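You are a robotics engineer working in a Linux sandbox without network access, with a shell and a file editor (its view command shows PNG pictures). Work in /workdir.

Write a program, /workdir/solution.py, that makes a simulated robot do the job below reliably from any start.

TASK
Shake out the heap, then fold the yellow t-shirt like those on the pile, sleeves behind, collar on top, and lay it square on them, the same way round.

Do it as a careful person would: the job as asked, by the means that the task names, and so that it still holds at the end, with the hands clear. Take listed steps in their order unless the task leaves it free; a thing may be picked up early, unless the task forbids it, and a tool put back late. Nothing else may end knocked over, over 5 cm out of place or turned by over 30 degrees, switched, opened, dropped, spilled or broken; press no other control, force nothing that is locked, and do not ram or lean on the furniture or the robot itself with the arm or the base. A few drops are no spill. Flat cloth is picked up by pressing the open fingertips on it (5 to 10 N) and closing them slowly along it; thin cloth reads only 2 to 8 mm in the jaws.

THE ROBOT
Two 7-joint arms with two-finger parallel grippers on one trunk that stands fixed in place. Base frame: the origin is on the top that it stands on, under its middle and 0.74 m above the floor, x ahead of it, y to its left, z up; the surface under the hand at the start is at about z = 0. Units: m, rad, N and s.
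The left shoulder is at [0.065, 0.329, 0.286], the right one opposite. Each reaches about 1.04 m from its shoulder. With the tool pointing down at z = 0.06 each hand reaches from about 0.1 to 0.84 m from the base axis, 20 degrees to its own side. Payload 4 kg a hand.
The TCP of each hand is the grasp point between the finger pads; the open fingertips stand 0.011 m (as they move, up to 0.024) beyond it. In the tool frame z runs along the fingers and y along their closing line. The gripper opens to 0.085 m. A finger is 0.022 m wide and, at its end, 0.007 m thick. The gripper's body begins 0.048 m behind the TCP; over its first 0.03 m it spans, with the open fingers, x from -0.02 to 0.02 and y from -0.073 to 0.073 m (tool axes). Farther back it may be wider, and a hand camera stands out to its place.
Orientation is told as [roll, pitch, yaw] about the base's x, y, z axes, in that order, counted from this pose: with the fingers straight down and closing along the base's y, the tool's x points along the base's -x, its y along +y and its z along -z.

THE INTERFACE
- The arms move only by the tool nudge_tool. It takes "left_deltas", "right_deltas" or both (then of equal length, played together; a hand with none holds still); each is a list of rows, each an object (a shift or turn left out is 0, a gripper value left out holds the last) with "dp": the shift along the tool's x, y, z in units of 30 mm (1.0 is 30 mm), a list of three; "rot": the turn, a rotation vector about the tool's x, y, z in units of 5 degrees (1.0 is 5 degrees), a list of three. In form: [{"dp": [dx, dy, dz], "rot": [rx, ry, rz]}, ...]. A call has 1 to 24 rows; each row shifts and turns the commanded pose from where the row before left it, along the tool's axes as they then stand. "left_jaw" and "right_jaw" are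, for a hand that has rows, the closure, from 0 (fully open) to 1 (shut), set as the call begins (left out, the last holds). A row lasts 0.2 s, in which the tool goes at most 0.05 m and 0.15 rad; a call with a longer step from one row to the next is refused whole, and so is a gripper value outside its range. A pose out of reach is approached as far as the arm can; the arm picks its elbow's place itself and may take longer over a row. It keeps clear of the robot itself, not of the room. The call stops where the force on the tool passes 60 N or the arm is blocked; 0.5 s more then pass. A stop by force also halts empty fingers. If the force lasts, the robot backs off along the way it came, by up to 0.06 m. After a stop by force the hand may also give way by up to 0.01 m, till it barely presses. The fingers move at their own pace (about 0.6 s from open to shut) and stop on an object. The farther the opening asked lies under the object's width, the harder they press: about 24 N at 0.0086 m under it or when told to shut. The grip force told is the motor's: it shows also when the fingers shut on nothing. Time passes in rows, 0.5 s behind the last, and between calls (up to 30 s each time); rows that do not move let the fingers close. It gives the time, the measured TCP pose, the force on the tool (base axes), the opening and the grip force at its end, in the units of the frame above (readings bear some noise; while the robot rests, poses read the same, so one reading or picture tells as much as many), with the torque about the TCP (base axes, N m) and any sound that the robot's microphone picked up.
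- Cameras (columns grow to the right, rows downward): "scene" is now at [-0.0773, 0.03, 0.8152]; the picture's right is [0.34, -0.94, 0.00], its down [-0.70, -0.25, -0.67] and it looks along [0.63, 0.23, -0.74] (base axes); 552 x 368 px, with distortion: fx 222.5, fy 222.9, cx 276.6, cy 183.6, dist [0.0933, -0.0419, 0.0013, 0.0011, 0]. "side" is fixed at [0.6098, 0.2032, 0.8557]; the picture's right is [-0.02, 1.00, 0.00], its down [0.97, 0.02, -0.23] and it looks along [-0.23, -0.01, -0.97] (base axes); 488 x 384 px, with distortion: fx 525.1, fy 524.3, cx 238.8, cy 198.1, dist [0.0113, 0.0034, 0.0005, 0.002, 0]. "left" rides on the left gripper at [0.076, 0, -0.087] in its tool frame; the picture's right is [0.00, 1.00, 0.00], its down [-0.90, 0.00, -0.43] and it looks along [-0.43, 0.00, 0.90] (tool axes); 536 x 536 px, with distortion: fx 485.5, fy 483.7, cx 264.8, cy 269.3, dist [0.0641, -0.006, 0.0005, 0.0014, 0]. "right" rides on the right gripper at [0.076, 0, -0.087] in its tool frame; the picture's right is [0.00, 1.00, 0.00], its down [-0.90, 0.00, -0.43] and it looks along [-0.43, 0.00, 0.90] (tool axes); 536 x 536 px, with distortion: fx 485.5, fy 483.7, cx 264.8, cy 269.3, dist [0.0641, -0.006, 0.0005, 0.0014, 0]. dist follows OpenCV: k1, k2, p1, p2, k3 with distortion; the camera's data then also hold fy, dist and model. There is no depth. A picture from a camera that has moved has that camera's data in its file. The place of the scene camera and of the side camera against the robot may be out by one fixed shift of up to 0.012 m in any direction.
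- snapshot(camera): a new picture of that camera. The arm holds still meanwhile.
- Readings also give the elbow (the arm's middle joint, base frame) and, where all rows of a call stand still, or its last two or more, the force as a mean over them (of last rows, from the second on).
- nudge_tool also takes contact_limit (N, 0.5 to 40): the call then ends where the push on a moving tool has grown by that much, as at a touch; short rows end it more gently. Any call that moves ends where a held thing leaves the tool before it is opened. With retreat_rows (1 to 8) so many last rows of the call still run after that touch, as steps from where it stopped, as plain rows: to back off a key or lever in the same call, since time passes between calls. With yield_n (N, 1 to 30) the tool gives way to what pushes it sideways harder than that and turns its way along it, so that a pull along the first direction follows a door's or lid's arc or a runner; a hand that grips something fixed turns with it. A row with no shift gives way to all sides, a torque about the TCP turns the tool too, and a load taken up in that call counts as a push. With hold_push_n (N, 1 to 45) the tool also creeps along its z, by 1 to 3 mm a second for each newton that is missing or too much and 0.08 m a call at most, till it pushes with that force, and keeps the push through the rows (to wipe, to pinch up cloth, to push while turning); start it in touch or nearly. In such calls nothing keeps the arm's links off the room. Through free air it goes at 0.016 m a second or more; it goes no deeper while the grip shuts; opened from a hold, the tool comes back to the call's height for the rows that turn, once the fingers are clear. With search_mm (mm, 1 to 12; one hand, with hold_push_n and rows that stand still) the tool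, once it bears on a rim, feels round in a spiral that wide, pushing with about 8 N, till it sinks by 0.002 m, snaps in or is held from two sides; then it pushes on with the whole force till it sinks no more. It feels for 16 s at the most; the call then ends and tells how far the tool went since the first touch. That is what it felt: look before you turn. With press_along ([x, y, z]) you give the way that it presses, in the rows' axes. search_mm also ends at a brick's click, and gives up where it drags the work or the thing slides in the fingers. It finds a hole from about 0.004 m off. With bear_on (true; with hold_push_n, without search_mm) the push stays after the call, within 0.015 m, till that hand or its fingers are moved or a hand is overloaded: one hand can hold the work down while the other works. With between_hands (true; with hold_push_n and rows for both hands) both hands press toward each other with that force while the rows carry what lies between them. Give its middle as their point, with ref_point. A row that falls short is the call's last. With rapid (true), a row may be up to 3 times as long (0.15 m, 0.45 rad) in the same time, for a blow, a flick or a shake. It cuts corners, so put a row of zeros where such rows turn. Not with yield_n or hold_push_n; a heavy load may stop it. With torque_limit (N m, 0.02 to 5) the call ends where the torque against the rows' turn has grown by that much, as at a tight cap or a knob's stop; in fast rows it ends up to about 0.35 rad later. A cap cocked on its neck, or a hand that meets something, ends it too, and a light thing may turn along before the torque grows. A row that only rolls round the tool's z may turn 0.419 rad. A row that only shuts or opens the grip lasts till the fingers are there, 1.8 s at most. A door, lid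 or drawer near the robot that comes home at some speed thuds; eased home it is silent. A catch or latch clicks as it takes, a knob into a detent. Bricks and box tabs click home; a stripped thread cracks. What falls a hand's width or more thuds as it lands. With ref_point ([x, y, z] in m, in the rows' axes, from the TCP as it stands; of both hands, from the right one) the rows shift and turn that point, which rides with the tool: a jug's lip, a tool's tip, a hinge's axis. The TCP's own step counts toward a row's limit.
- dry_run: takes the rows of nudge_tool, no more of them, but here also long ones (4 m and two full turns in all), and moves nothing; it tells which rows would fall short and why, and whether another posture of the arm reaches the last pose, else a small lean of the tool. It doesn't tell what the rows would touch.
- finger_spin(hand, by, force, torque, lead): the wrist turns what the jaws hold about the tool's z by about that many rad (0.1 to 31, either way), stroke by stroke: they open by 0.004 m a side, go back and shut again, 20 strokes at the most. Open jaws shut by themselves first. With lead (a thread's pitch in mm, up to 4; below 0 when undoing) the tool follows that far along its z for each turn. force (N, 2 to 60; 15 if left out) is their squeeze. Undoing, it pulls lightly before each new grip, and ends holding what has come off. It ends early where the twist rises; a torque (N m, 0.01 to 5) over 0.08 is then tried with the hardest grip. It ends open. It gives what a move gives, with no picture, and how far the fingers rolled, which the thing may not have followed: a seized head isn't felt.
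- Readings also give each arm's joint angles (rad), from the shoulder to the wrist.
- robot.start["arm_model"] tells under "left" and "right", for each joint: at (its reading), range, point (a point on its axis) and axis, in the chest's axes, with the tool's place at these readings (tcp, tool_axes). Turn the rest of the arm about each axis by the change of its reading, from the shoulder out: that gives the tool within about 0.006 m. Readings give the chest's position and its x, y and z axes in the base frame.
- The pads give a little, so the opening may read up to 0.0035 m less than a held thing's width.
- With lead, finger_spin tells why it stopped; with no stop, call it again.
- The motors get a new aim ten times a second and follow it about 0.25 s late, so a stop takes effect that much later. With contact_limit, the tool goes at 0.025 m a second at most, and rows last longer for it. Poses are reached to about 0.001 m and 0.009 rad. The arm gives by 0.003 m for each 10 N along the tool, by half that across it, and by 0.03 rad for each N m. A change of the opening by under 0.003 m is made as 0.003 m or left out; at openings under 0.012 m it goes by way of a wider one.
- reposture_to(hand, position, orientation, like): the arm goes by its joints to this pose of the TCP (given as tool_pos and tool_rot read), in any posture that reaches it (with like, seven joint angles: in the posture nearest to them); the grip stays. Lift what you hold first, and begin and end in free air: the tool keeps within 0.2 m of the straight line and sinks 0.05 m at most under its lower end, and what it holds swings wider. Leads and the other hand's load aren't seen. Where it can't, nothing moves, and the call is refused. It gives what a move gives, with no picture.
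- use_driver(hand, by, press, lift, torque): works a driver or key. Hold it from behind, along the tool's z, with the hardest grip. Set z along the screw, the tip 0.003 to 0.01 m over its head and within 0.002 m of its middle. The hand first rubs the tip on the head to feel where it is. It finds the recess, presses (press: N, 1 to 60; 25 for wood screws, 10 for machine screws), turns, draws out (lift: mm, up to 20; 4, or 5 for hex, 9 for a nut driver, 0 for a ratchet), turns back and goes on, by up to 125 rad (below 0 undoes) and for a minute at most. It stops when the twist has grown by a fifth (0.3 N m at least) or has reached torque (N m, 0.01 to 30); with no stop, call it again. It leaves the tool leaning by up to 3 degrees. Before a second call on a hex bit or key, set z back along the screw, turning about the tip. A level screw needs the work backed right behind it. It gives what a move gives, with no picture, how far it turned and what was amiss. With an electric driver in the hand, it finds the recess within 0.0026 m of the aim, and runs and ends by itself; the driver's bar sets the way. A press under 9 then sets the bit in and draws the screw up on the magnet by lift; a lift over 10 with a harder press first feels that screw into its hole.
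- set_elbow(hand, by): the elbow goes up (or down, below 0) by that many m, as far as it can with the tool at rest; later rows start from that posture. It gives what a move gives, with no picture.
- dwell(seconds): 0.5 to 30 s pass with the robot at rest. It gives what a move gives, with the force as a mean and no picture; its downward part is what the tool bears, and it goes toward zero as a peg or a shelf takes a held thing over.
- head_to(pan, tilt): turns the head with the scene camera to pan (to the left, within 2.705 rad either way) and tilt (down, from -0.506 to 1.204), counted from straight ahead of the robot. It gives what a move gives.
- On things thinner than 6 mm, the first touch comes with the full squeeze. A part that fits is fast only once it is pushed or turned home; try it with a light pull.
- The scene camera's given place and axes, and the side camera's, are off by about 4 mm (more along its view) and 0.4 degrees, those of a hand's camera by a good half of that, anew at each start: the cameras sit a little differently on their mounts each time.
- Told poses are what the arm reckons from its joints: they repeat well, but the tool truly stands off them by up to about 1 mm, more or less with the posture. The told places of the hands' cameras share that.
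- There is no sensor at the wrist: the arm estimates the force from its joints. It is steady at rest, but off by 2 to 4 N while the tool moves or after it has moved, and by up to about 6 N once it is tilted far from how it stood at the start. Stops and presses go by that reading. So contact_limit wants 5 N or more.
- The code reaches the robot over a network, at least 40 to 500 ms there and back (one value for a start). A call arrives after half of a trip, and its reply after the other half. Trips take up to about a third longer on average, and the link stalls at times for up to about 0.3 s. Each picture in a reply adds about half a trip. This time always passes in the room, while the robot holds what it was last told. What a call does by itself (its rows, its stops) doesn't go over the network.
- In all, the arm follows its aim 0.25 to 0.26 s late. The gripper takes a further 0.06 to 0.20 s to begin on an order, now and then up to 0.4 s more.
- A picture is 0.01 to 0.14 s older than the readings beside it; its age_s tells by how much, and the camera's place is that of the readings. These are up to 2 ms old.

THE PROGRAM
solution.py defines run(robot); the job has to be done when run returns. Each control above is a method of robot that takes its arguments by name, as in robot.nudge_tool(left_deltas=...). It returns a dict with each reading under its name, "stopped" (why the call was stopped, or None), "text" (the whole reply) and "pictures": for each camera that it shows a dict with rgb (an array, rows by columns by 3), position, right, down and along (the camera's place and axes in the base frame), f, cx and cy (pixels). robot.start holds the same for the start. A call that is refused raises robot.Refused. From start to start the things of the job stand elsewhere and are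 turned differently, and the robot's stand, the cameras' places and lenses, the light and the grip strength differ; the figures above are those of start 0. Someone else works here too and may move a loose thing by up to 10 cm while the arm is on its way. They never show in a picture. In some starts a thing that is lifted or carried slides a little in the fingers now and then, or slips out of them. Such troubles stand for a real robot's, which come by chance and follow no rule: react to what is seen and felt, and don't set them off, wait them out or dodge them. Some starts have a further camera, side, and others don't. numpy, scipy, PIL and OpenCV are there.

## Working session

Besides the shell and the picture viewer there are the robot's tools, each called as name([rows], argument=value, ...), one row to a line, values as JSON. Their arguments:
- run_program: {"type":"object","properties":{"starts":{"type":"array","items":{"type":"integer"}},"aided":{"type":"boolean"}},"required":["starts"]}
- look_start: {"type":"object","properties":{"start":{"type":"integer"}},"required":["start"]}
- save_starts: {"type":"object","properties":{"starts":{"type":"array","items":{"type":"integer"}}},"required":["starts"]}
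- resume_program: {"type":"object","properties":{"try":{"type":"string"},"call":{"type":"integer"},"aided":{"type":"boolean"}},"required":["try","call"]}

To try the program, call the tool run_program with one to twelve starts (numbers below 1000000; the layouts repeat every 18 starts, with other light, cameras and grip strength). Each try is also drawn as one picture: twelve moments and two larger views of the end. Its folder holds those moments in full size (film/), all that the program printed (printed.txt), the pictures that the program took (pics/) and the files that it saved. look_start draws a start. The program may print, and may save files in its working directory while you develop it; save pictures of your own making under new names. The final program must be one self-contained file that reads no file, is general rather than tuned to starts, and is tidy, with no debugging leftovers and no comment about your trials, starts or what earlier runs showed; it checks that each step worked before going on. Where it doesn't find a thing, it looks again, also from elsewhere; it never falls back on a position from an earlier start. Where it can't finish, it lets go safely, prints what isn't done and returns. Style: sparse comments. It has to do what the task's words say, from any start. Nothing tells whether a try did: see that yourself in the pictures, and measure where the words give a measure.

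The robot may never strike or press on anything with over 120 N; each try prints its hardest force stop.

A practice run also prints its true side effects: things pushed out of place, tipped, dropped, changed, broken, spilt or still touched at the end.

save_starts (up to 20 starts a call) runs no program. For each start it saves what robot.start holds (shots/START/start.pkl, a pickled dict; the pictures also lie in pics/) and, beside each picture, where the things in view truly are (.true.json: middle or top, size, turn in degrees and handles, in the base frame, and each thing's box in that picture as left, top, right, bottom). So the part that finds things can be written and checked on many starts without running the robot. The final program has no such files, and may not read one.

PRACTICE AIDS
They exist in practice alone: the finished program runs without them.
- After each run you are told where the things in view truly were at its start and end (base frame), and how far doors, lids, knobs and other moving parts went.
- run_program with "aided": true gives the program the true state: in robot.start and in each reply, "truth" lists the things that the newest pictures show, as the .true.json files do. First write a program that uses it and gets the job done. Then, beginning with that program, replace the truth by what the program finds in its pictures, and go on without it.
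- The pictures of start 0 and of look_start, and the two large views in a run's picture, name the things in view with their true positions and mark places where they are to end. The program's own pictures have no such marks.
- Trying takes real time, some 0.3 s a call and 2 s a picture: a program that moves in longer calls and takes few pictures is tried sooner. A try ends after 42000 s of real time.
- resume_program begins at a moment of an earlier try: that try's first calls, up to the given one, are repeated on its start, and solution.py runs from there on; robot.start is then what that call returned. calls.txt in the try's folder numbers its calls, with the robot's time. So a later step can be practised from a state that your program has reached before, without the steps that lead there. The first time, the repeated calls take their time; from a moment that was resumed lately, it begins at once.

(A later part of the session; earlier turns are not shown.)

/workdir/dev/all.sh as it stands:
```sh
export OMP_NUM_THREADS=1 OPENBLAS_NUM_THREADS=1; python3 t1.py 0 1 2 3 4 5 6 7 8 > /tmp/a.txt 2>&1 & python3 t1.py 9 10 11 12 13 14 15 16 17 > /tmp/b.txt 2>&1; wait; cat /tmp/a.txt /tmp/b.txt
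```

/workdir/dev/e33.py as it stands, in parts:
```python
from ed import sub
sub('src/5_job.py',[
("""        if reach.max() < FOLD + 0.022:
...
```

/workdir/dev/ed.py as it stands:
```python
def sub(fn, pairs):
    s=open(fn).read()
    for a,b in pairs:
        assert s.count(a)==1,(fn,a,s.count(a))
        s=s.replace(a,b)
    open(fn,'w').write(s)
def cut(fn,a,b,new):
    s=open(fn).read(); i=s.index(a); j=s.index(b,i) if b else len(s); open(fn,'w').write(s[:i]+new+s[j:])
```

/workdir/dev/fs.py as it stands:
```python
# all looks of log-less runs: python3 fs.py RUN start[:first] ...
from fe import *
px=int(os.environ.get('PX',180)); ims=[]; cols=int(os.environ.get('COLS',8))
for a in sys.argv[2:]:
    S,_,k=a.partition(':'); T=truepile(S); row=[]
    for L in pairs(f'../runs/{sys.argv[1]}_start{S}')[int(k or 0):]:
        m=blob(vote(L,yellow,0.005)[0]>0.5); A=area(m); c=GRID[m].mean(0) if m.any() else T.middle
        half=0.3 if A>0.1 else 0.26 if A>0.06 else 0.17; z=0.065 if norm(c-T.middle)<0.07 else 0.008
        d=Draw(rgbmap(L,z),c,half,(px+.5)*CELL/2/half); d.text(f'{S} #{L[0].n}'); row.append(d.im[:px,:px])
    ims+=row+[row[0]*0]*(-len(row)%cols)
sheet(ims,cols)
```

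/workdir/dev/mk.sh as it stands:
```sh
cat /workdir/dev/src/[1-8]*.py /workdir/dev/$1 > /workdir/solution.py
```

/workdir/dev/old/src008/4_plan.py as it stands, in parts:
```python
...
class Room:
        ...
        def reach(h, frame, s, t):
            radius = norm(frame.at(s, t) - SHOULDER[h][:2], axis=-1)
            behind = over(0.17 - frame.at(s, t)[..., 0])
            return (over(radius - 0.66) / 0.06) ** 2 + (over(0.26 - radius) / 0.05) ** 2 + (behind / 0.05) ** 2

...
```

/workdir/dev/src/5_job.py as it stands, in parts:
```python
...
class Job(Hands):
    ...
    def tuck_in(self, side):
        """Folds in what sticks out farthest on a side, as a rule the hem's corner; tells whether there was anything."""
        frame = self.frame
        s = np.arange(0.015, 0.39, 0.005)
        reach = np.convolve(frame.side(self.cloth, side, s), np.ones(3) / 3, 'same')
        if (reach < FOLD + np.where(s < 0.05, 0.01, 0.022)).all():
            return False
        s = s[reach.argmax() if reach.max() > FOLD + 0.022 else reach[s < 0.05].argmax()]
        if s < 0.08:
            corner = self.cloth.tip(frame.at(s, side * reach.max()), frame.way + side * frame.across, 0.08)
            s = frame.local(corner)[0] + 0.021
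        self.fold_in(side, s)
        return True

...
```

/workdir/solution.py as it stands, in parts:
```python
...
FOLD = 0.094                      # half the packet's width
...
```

```bash
cd /workdir/dev; cat > e34.py <<'EOF'
from ed import sub
sub('src/5_job.py',[
("""        if (reach < FOLD + np.where(s < 0.05, 0.01, 0.022)).all():
            return False
        s = s[reach.argmax() if reach.max() > FOLD + 0.022 else reach[s < 0.05].argmax()]
""","""        excess = reach - FOLD - np.where(s < 0.05, 0.01, 0.022)
        if excess.max() < 0:
            return False
        s = s[excess.argmax()]
""")])
EOF
python3 e34.py; sh mk.sh x4.py; time sh all.sh 2>&1 | cut -c1-170 | tail -40; cat src/[1-7]*.py > ../solution.py; md5sum ../solution.py; python3 -m py_compile ../solution.py; awk 'length>120' ../solution.py; rm -rf old/src033; cp -r src old/src033
```

```text
# attempt missed a layer slipped out of a hand
# attempt missed a layer slipped out of a hand
# TROUBLE Trouble('the folded shirt is not smooth')
10 layout 10 sim 282 s, cpu 17 s unwinds ['10', '0', '5', '1'] 
# attempt missed a layer slipped out of a hand
# attempt missed a layer slipped out of a hand
# TROUBLE Trouble('the folded shirt is not smooth')
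11 layout 11 sim 289 s, cpu 20 s unwinds ['13', '0', '4', '1'] 
# attempt missed a layer slipped out of a hand
# attempt missed a layer slipped out of a hand
# TROUBLE Trouble('the folded shirt is not smooth')
12 layout 12 sim 290 s, cpu 15 s unwinds ['17', '0', '5', '1'] 
# attempt missed a layer slipped out of a hand
# attempt missed a layer slipped out of a hand
# TROUBLE Trouble('the folded shirt is not smooth')
13 layout 13 sim 276 s, cpu 15 s unwinds ['13', '0', '1', '1'] 
# attempt missed a layer slipped out of a hand
# attempt missed a layer slipped out of a hand
# TROUBLE Trouble('the folded shirt is not smooth')
14 layout 14 sim 296 s, cpu 21 s unwinds ['18', '0', '2', '1'] 
20 [30.7|3] nudge spread/spread/shake_out/lay_out/lay/lay 19  WARN clearance 0.001
# attempt missed a layer slipped out of a hand
# attempt missed a layer slipped out of a hand
# TROUBLE Trouble('the folded shirt is not smooth')
15 layout 15 sim 276 s, cpu 19 s unwinds ['13', '0', '2', '1'] 
# attempt missed a layer slipped out of a hand
# attempt missed a layer slipped out of a hand
# TROUBLE Trouble('the folded shirt is not smooth')
16 layout 16 sim 307 s, cpu 26 s unwinds ['17', '0', '6', '1'] 
21 [34.0|3] nudge spread/spread/shake_out/lay_out/lay/lay/let_go 8  WARN clearance 0.003
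# attempt missed a layer slipped out of a hand
# attempt missed a layer slipped out of a hand
# TROUBLE Trouble('the folded shirt is not smooth')
17 layout 17 sim 298 s, cpu 19 s unwinds ['15', '0', '4', '1'] 
86 [132.0|6] nudge fold/fold/attempt/attempt/logged/<lambda>/fold_across/pinch/pinch/travel 6  WARN clearance 0.011
90 [135.2|6] nudge fold/fold/attempt/attempt/logged/<lambda>/fold_across/pinch/pinch 5  WARN clearance 0.010
91 [136.7|6] nudge fold/fold/attempt/attempt/logged/<lambda>/fold_across/pinch/pinch 4  WARN clearance 0.010
# attempt missed a layer slipped out of a hand
# attempt missed a layer slipped out of a hand
# TROUBLE Trouble('the folded shirt is not smooth')
c551126d93aded94a364dea7e13609a7  ../solution.py
real	3m1.258s
user	5m6.515s
sys	0m47.787s
```

run_program(starts=[430,431,432,433,434,435,436,437,438,439,440,441])

```text
start 430: the program ran to its end; ended at 252 s after 125 calls; force stops 0; side effects: none; picture: runs/033_start430/film.png
truly, at the start (base frame, m): yellow t-shirt middle [0.616, -0.087, 0.032], its own corners (two of the hem, then the upper outer ends) [[0.537, -0.095, 0.001], [0.609, -0.084, 0.001], [0.669, -0.183, 0.001], [0.557, -0.012, 0.001]], the middle of its top edge [0.7, -0.106, 0.005], 20% lying open; folded blue t-shirt middle [0.362, -0.233, 0.041], turned -109.0 degrees; folded red t-shirt middle [0.361, -0.238, 0.02], turned -110.0 degrees; washing board middle [0.362, -0.235, 0.005], turned -109.0 degrees; purple towel middle [0.598, 0.273, 0.016], its own corners [[0.53, 0.147, 0.001], [0.693, 0.169, 0.012], [0.653, 0.376, 0.001], [0.509, 0.378, 0.001]], 29% lying open
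truly, at the end (base frame, m): yellow t-shirt middle [0.35, -0.228, 0.064], its own corners (two of the hem, then the upper outer ends) [[0.45, -0.206, 0.065], [0.357, -0.336, 0.056], [0.345, -0.296, 0.062], [0.373, -0.193, 0.056]], the middle of its top edge [0.457, -0.254, 0.053], 30% lying open; noodle machine crank middle [0.424, 0.794, 0.187], turned to 0.0 degrees (shut 0.0, open 360.0); folded blue t-shirt middle [0.362, -0.233, 0.041], turned -109.0 degrees; folded red t-shirt middle [0.361, -0.238, 0.02], turned -110.0 degrees; washing board middle [0.362, -0.235, 0.005], turned -109.0 degrees; purple towel middle [0.598, 0.273, 0.015], its own corners [[0.542, 0.132, 0.001], [0.693, 0.169, 0.012], [0.653, 0.376, 0.001], [0.508, 0.378, 0.001]], 30% lying open
truly, parts that move: noodle machine crank turns from 0 (shut) to 360 (open) degrees: 0 at the start, 0 to 0 on the way, 0 at the end

start 431: the program ran to its end; ended at 282 s after 134 calls; force stops 0; side effects: none; picture: runs/033_start431/film.png
truly, at the start (base frame, m): yellow t-shirt middle [0.545, -0.063, 0.032], its own corners (two of the hem, then the upper outer ends) [[0.468, -0.081, 0.001], [0.538, -0.061, 0.001], [0.61, -0.153, 0.001], [0.479, 0.004, 0.001]], the middle of its top edge [0.632, -0.073, 0.005], 20% lying open; folded blue t-shirt middle [0.363, -0.31, 0.041], turned -112.0 degrees; folded red t-shirt middle [0.361, -0.312, 0.02], turned -113.0 degrees; washing board middle [0.362, -0.312, 0.005], turned -113.0 degrees; purple towel middle [0.598, 0.223, 0.016], its own corners [[0.53, 0.097, 0.001], [0.693, 0.119, 0.012], [0.653, 0.326, 0.001], [0.509, 0.328, 0.001]], 29% lying open
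truly, at the end (base frame, m): yellow t-shirt middle [0.357, -0.306, 0.065], its own corners (two of the hem, then the upper outer ends) [[0.458, -0.306, 0.068], [0.411, -0.383, 0.064], [0.355, -0.344, 0.056], [0.36, -0.249, 0.062]], the middle of its top edge [0.453, -0.344, 0.053], 27% lying open; noodle machine crank middle [0.424, 0.744, 0.187], turned to 0.0 degrees (shut 0.0, open 360.0); folded blue t-shirt middle [0.363, -0.31, 0.041], turned -112.0 degrees; folded red t-shirt middle [0.361, -0.312, 0.02], turned -113.0 degrees; washing board middle [0.362, -0.312, 0.005], turned -113.0 degrees
truly, parts that move: noodle machine crank turns from 0 (shut) to 360 (open) degrees: 0 at the start, 0 to 0 on the way, 0 at the end

start 432: the program ran to its end; ended at 242 s after 124 calls; force stops 0; side effects: none; picture: runs/033_start432/film.png
truly, at the start (base frame, m): yellow t-shirt middle [0.596, 0.236, 0.032], its own corners (two of the hem, then the upper outer ends) [[0.518, 0.221, 0.001], [0.588, 0.239, 0.001], [0.659, 0.146, 0.001], [0.53, 0.305, 0.001]], the middle of its top edge [0.682, 0.226, 0.005], 21% lying open; purple towel middle [0.598, 0.523, 0.016], its own corners [[0.53, 0.397, 0.001], [0.693, 0.419, 0.012], [0.653, 0.626, 0.001], [0.509, 0.628, 0.001]], 29% lying open; folded blue t-shirt middle [0.349, -0.026, 0.041], turned -63.0 degrees; folded red t-shirt middle [0.352, -0.033, 0.02], turned -65.0 degrees; washing board middle [0.351, -0.028, 0.005], turned -64.0 degrees
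truly, at the end (base frame, m): yellow t-shirt middle [0.338, -0.029, 0.066], its own corners (two of the hem, then the upper outer ends) [[0.415, 0.033, 0.075], [0.414, -0.006, 0.076], [0.373, -0.081, 0.06], [0.31, 0.024, 0.06]], the middle of its top edge [0.429, 0.011, 0.056], 25% lying open; purple towel middle [0.598, 0.523, 0.016], its own corners [[0.535, 0.383, 0.001], [0.693, 0.419, 0.012], [0.653, 0.626, 0.001], [0.509, 0.628, 0.001]], 29% lying open

start 433: the program ran to its end; ended at 283 s after 124 calls; force stops 0; side effects: none; picture: runs/033_start433/film.png
truly, at the start (base frame, m): yellow t-shirt middle [0.505, 0.145, 0.032], its own corners (two of the hem, then the upper outer ends) [[0.46, 0.21, 0.001], [0.505, 0.152, 0.001], [0.447, 0.051, 0.001], [0.542, 0.232, 0.001]], the middle of its top edge [0.53, 0.061, 0.005], 20% lying open; folded blue t-shirt middle [0.195, 0.133, 0.041], turned -115.0 degrees; purple towel middle [0.722, 0.301, 0.016], its own corners [[0.585, 0.259, 0.001], [0.716, 0.16, 0.012], [0.833, 0.335, 0.001], [0.733, 0.438, 0.001]], 29% lying open; folded red t-shirt middle [0.195, 0.128, 0.02], turned -116.0 degrees
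truly, at the end (base frame, m): yellow t-shirt middle [0.18, 0.139, 0.065], its own corners (two of the hem, then the upper outer ends) [[0.267, 0.142, 0.066], [0.21, 0.09, 0.065], [0.152, 0.06, 0.071], [0.207, 0.165, 0.063]], the middle of its top edge [0.286, 0.093, 0.053], 29% lying open
truly, parts that move: noodle machine crank turns from 0 (shut) to 360 (open) degrees: 0 at the start, 0 to 0 on the way, 0 at the end

start 434: the program ran to its end; ended at 699 s after 306 calls; force stops 0; side effects: none; picture: runs/033_start434/film.png
truly, at the start (base frame, m): yellow t-shirt middle [0.588, -0.22, 0.032], its own corners (two of the hem, then the upper outer ends) [[0.577, -0.142, 0.001], [0.591, -0.213, 0.001], [0.495, -0.279, 0.001], [0.66, -0.158, 0.001]], the middle of its top edge [0.574, -0.306, 0.005], 21% lying open; folded blue t-shirt middle [0.296, -0.019, 0.041], turned 156.0 degrees; folded red t-shirt middle [0.295, -0.017, 0.02], turned 154.0 degrees; washing board middle [0.293, -0.019, 0.005], turned 155.0 degrees
truly, at the end (base frame, m): yellow t-shirt middle [0.651, 0.049, 0.014], its own corners (two of the hem, then the upper outer ends) [[0.737, 0.002, 0.002], [0.644, -0.033, 0.003], [0.666, 0.004, 0.006], [0.747, 0.143, 0.001]], the middle of its top edge [0.728, -0.047, 0.002], 33% lying open
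The yellow t-shirt is not laid neatly on the pile: the folded shirt is not like those on the pile.

start 435: the program ran to its end; ended at 278 s after 126 calls; force stops 0; side effects: none; picture: runs/033_start435/film.png
truly, at the start (base frame, m): yellow t-shirt middle [0.502, 0.165, 0.032], its own corners (two of the hem, then the upper outer ends) [[0.423, 0.171, 0.001], [0.496, 0.169, 0.001], [0.537, 0.06, 0.001], [0.459, 0.249, 0.001]], the middle of its top edge [0.582, 0.13, 0.005], 20% lying open; folded blue t-shirt middle [0.254, -0.148, 0.041], turned -88.0 degrees; purple towel middle [0.498, 0.424, 0.016], its own corners [[0.43, 0.297, 0.001], [0.593, 0.319, 0.012], [0.553, 0.526, 0.001], [0.409, 0.528, 0.001]], 29% lying open; folded red t-shirt middle [0.257, -0.151, 0.02], turned -89.0 degrees; washing board middle [0.254, -0.15, 0.005], turned -89.0 degrees
truly, at the end (base frame, m): yellow t-shirt middle [0.249, -0.139, 0.066], its own corners (two of the hem, then the upper outer ends) [[0.335, -0.102, 0.063], [0.293, -0.192, 0.07], [0.261, -0.175, 0.063], [0.287, -0.065, 0.06]], the middle of its top edge [0.354, -0.155, 0.053], 28% lying open; purple towel middle [0.497, 0.423, 0.015], its own corners [[0.386, 0.283, 0.001], [0.593, 0.319, 0.012], [0.553, 0.526, 0.001], [0.409, 0.528, 0.001]], 31% lying open

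start 436: the program ran to its end; ended at 616 s after 280 calls; force stops 0; side effects: none; picture: runs/033_start436/film.png
truly, at the start (base frame, m): yellow t-shirt middle [0.593, 0.155, 0.032], its own corners (two of the hem, then the upper outer ends) [[0.515, 0.143, 0.001], [0.586, 0.158, 0.001], [0.652, 0.062, 0.001], [0.53, 0.226, 0.001]], the middle of its top edge [0.679, 0.141, 0.005], 21% lying open; purple towel middle [0.598, 0.423, 0.016], its own corners [[0.53, 0.297, 0.001], [0.693, 0.319, 0.012], [0.653, 0.526, 0.001], [0.509, 0.528, 0.001]], 29% lying open; folded blue t-shirt middle [0.332, -0.181, 0.041], turned -64.0 degrees; folded red t-shirt middle [0.335, -0.188, 0.02], turned -66.0 degrees; washing board middle [0.333, -0.183, 0.005], turned -65.0 degrees
truly, at the end (base frame, m): yellow t-shirt middle [0.238, 0.283, 0.008], its own corners (two of the hem, then the upper outer ends) [[0.446, 0.427, 0.002], [0.397, 0.115, 0.013], [0.116, 0.105, 0.025], [0.153, 0.511, 0.014]], the middle of its top edge [0.252, 0.285, 0.006], 65% lying open; purple towel middle [0.597, 0.423, 0.015], its own corners [[0.513, 0.282, 0.001], [0.693, 0.319, 0.012], [0.653, 0.526, 0.001], [0.509, 0.528, 0.001]], 30% lying open; folded blue t-shirt middle [0.332, -0.181, 0.041], turned -64.0 degrees; folded red t-shirt middle [0.335, -0.188, 0.02], turned -66.0 degrees; washing board middle [0.333, -0.183, 0.005], turned -65.0 degrees
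The yellow t-shirt is not shaken out, not folded, not laid neatly on the pile: the shirt would not lie flat.

start 437: the program ran to its end; ended at 256 s after 127 calls; force stops 0; side effects: none; picture: runs/033_start437/film.png
truly, at the start (base frame, m): yellow t-shirt middle [0.435, 0.198, 0.032], its own corners (two of the hem, then the upper outer ends) [[0.357, 0.187, 0.001], [0.428, 0.201, 0.001], [0.494, 0.105, 0.001], [0.373, 0.27, 0.001]], the middle of its top edge [0.521, 0.184, 0.005], 20% lying open; folded blue t-shirt middle [0.224, -0.115, 0.041], turned -103.0 degrees; folded red t-shirt middle [0.223, -0.124, 0.02], turned -104.0 degrees; washing board middle [0.224, -0.118, 0.005], turned -104.0 degrees; purple towel middle [0.498, 0.473, 0.016], its own corners [[0.43, 0.347, 0.001], [0.593, 0.369, 0.012], [0.553, 0.576, 0.001], [0.409, 0.578, 0.001]], 29% lying open
truly, at the end (base frame, m): yellow t-shirt middle [0.217, -0.122, 0.066], its own corners (two of the hem, then the upper outer ends) [[0.307, -0.085, 0.068], [0.282, -0.158, 0.061], [0.223, -0.163, 0.061], [0.25, -0.104, 0.064]], the middle of its top edge [0.317, -0.146, 0.053], 27% lying open; purple towel middle [0.498, 0.473, 0.016], its own corners [[0.432, 0.34, 0.001], [0.593, 0.369, 0.012], [0.553, 0.576, 0.001], [0.409, 0.578, 0.001]], 29% lying open

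start 438: the program ran to its end; ended at 250 s after 123 calls; force stops 0; side effects: none; picture: runs/033_start438/film.png
truly, at the start (base frame, m): yellow t-shirt middle [0.563, 0.059, 0.032], its own corners (two of the hem, then the upper outer ends) [[0.484, 0.054, 0.001], [0.556, 0.063, 0.001], [0.613, -0.039, 0.001], [0.507, 0.136, 0.001]], the middle of its top edge [0.647, 0.037, 0.005], 21% lying open; folded blue t-shirt middle [0.333, -0.216, 0.041], turned -77.0 degrees; folded red t-shirt middle [0.337, -0.214, 0.02], turned -79.0 degrees; washing board middle [0.334, -0.218, 0.005], turned -78.0 degrees; purple towel middle [0.598, 0.323, 0.016], its own corners [[0.53, 0.197, 0.001], [0.693, 0.219, 0.012], [0.653, 0.426, 0.001], [0.509, 0.428, 0.001]], 29% lying open
truly, at the end (base frame, m): yellow t-shirt middle [0.321, -0.208, 0.064], its own corners (two of the hem, then the upper outer ends) [[0.391, -0.18, 0.062], [0.389, -0.227, 0.065], [0.331, -0.241, 0.056], [0.322, -0.161, 0.066]], the middle of its top edge [0.436, -0.187, 0.053], 30% lying open; noodle machine crank middle [0.424, 0.844, 0.187], turned to 0.0 degrees (shut 0.0, open 360.0); folded blue t-shirt middle [0.333, -0.216, 0.041], turned -77.0 degrees; folded red t-shirt middle [0.337, -0.214, 0.02], turned -79.0 degrees; purple towel middle [0.598, 0.323, 0.016], its own corners [[0.512, 0.189, 0.001], [0.693, 0.219, 0.012], [0.653, 0.426, 0.001], [0.509, 0.428, 0.001]], 29% lying open; washing board middle [0.334, -0.218, 0.005], turned -78.0 degrees
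truly, parts that move: noodle machine crank turns from 0 (shut) to 360 (open) degrees: 0 at the start, 0 to 0 on the way, 0 at the end

start 439: the program ran to its end; ended at 258 s after 135 calls; force stops 0; side effects: none; picture: runs/033_start439/film.png
truly, at the start (base frame, m): yellow t-shirt middle [0.522, 0.073, 0.032], its own corners (two of the hem, then the upper outer ends) [[0.444, 0.058, 0.001], [0.515, 0.075, 0.001], [0.584, -0.019, 0.001], [0.457, 0.142, 0.001]], the middle of its top edge [0.608, 0.061, 0.005], 21% lying open; purple towel middle [0.548, 0.323, 0.016], its own corners [[0.48, 0.197, 0.001], [0.643, 0.219, 0.012], [0.603, 0.426, 0.001], [0.459, 0.428, 0.001]], 29% lying open; folded blue t-shirt middle [0.271, -0.216, 0.041], turned -80.0 degrees; folded red t-shirt middle [0.275, -0.214, 0.02], turned -81.0 degrees; washing board middle [0.272, -0.218, 0.005], turned -80.0 degrees
truly, at the end (base frame, m): yellow t-shirt middle [0.261, -0.211, 0.066], its own corners (two of the hem, then the upper outer ends) [[0.345, -0.172, 0.062], [0.337, -0.23, 0.058], [0.268, -0.267, 0.065], [0.276, -0.17, 0.065]], the middle of its top edge [0.365, -0.218, 0.053], 27% lying open; noodle machine crank middle [0.374, 0.844, 0.187], turned to 0.0 degrees (shut 0.0, open 360.0); purple towel middle [0.547, 0.323, 0.015], its own corners [[0.442, 0.187, 0.001], [0.643, 0.219, 0.012], [0.603, 0.426, 0.001], [0.459, 0.428, 0.001]], 30% lying open; folded blue t-shirt middle [0.271, -0.216, 0.041], turned -80.0 degrees; folded red t-shirt middle [0.275, -0.214, 0.02], turned -81.0 degrees; washing board middle [0.272, -0.218, 0.005], turned -80.0 degrees
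truly, parts that move: noodle machine crank turns from 0 (shut) to 360 (open) degrees: 0 at the start, 0 to 0 on the way, 0 at the end

start 440: the program ran to its end; ended at 265 s after 135 calls; force stops 0; side effects: none; picture: runs/033_start440/film.png
truly, at the start (base frame, m): yellow t-shirt middle [0.568, -0.01, 0.032], its own corners (two of the hem, then the upper outer ends) [[0.489, -0.001, 0.001], [0.561, -0.006, 0.001], [0.599, -0.116, 0.001], [0.526, 0.075, 0.001]], the middle of its top edge [0.646, -0.047, 0.005], 21% lying open; folded blue t-shirt middle [0.35, -0.243, 0.041], turned -68.0 degrees; folded red t-shirt middle [0.354, -0.248, 0.02], turned -69.0 degrees; washing board middle [0.352, -0.245, 0.005], turned -68.0 degrees; purple towel middle [0.598, 0.273, 0.016], its own corners [[0.53, 0.147, 0.001], [0.693, 0.169, 0.012], [0.653, 0.376, 0.001], [0.509, 0.378, 0.001]], 29% lying open
truly, at the end (base frame, m): yellow t-shirt middle [0.342, -0.242, 0.066], its own corners (two of the hem, then the upper outer ends) [[0.401, -0.156, 0.062], [0.435, -0.231, 0.068], [0.356, -0.247, 0.056], [0.334, -0.177, 0.061]], the middle of its top edge [0.444, -0.209, 0.053], 28% lying open; noodle machine crank middle [0.424, 0.794, 0.187], turned to 0.0 degrees (shut 0.0, open 360.0); folded blue t-shirt middle [0.35, -0.243, 0.041], turned -68.0 degrees; folded red t-shirt middle [0.354, -0.248, 0.02], turned -69.0 degrees; washing board middle [0.352, -0.245, 0.005], turned -68.0 degrees; purple towel middle [0.598, 0.273, 0.016], its own corners [[0.522, 0.141, 0.001], [0.693, 0.169, 0.012], [0.653, 0.376, 0.001], [0.509, 0.378, 0.001]], 29% lying open
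truly, parts that move: noodle machine crank turns from 0 (shut) to 360 (open) degrees: 0 at the start, 0 to 0 on the way, 0 at the end

start 441: the program ran to its end; ended at 293 s after 125 calls; force stops 0; side effects: none; picture: runs/033_start441/film.png
truly, at the start (base frame, m): yellow t-shirt middle [0.51, 0.068, 0.032], its own corners (two of the hem, then the upper outer ends) [[0.431, 0.067, 0.001], [0.504, 0.072, 0.001], [0.555, -0.033, 0.001], [0.459, 0.148, 0.001]], the middle of its top edge [0.593, 0.041, 0.005], 21% lying open; purple towel middle [0.548, 0.324, 0.016], its own corners [[0.48, 0.197, 0.001], [0.643, 0.219, 0.012], [0.603, 0.426, 0.001], [0.459, 0.428, 0.001]], 29% lying open; folded blue t-shirt middle [0.284, -0.182, 0.041], turned -107.0 degrees; folded red t-shirt middle [0.283, -0.188, 0.02], turned -108.0 degrees; washing board middle [0.283, -0.184, 0.005], turned -108.0 degrees
truly, at the end (base frame, m): yellow t-shirt middle [0.276, -0.177, 0.065], its own corners (two of the hem, then the upper outer ends) [[0.368, -0.137, 0.07], [0.293, -0.283, 0.072], [0.241, -0.239, 0.064], [0.279, -0.104, 0.065]], the middle of its top edge [0.375, -0.204, 0.053], 29% lying open; purple towel middle [0.547, 0.322, 0.015], its own corners [[0.438, 0.176, 0.001], [0.645, 0.22, 0.011], [0.603, 0.426, 0.001], [0.459, 0.428, 0.001]], 31% lying open; folded blue t-shirt middle [0.283, -0.182, 0.041], turned -107.0 degrees; folded red t-shirt middle [0.282, -0.188, 0.02], turned -108.0 degrees; washing board middle [0.282, -0.184, 0.005], turned -108.0 degrees
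truly, parts that move: noodle machine crank turns from 0 (shut) to 360 (open) degrees: 0 at the start, 0 to 0 on the way, 0 at the end
```

```bash
cd /workdir/dev; PX=330 python3 fe.py 033 430 431 432 433 435 437
```

```text
430 size 224 x 213 (pile seen 218 x 187) fill 0.87 turn -0.9 crease 1.1 corners vs seen pile [[4, 6], [-1, 20], [8, 14], [2, 11]] worst vs true 18
431 size 225 x 190 (pile seen 218 x 187) fill 0.89 turn -1.9 crease 2.6 corners vs seen pile [[12, -5], [6, 8], [0, 0], [-6, 3]] worst vs true 9
432 size 207 x 182 (pile seen 220 x 186) fill 0.93 turn -5.2 crease 1.2 corners vs seen pile [[0, -11], [-16, 6], [2, -11], [-13, 6]] worst vs true 22
433 size 234 x 195 (pile seen 218 x 184) fill 0.91 turn +0.3 crease 1.8 corners vs seen pile [[6, 6], [4, 4], [11, 2], [9, 8]] worst vs true 5
435 size 221 x 192 (pile seen 216 x 180) fill 0.93 turn -4.6 crease 0.0 corners vs seen pile [[9, 4], [0, 8], [4, -2], [-4, 14]] worst vs true 15
437 size 223 x 191 (pile seen 215 x 184) fill 0.87 turn +6.0 crease 0.0 corners vs seen pile [[-4, 11], [16, -5], [-9, 18], [11, -13]] worst vs true 18
```

View /workdir/dev/v/a.png

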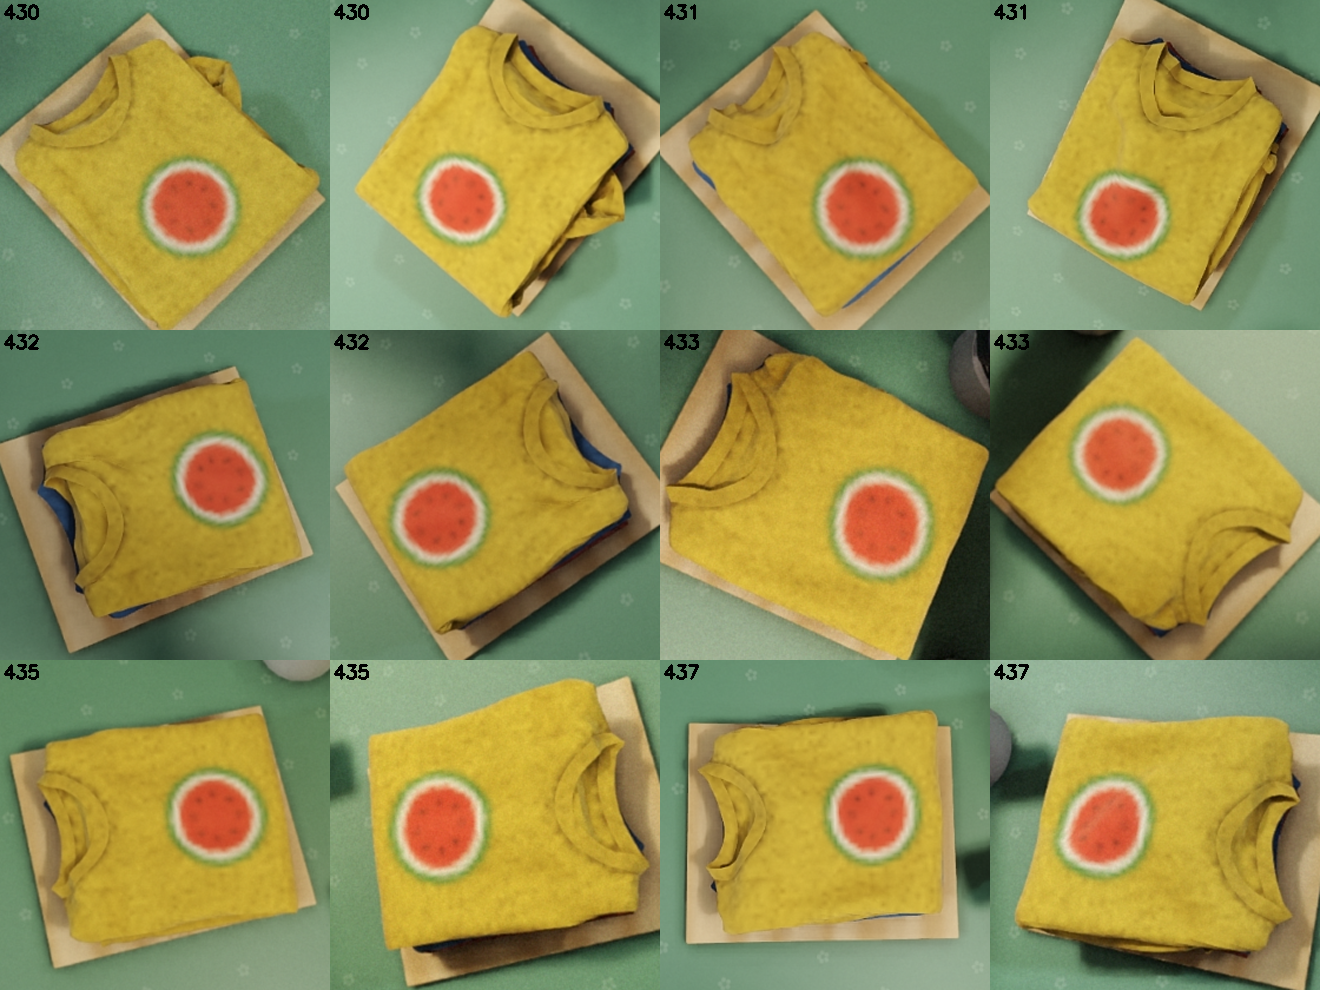

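```bash
cd /workdir/dev; PX=330 python3 fe.py 033 438 439 440 441; cp v/a.png v/b.png; PX=215 COLS=7 python3 fs.py 033 434 436
```

```text
438 size 234 x 206 (pile seen 219 x 187) fill 0.89 turn -1.0 crease 0.6 corners vs seen pile [[12, 16], [8, 3], [6, -2], [2, 20]] worst vs true 16
439 size 212 x 197 (pile seen 220 x 185) fill 0.92 turn -4.0 crease 0.4 corners vs seen pile [[1, 3], [-16, 8], [7, -10], [-10, 21]] worst vs true 20
440 size 218 x 196 (pile seen 216 x 188) fill 0.93 turn +4.6 crease 0.1 corners vs seen pile [[-3, 15], [10, -8], [-7, 7], [5, 1]] worst vs true 16
441 size 214 x 199 (pile seen 213 x 182) fill 0.90 turn +0.9 crease 0.5 corners vs seen pile [[4, 7], [4, 10], [-3, 10], [-3, 7]] worst vs true 9
```

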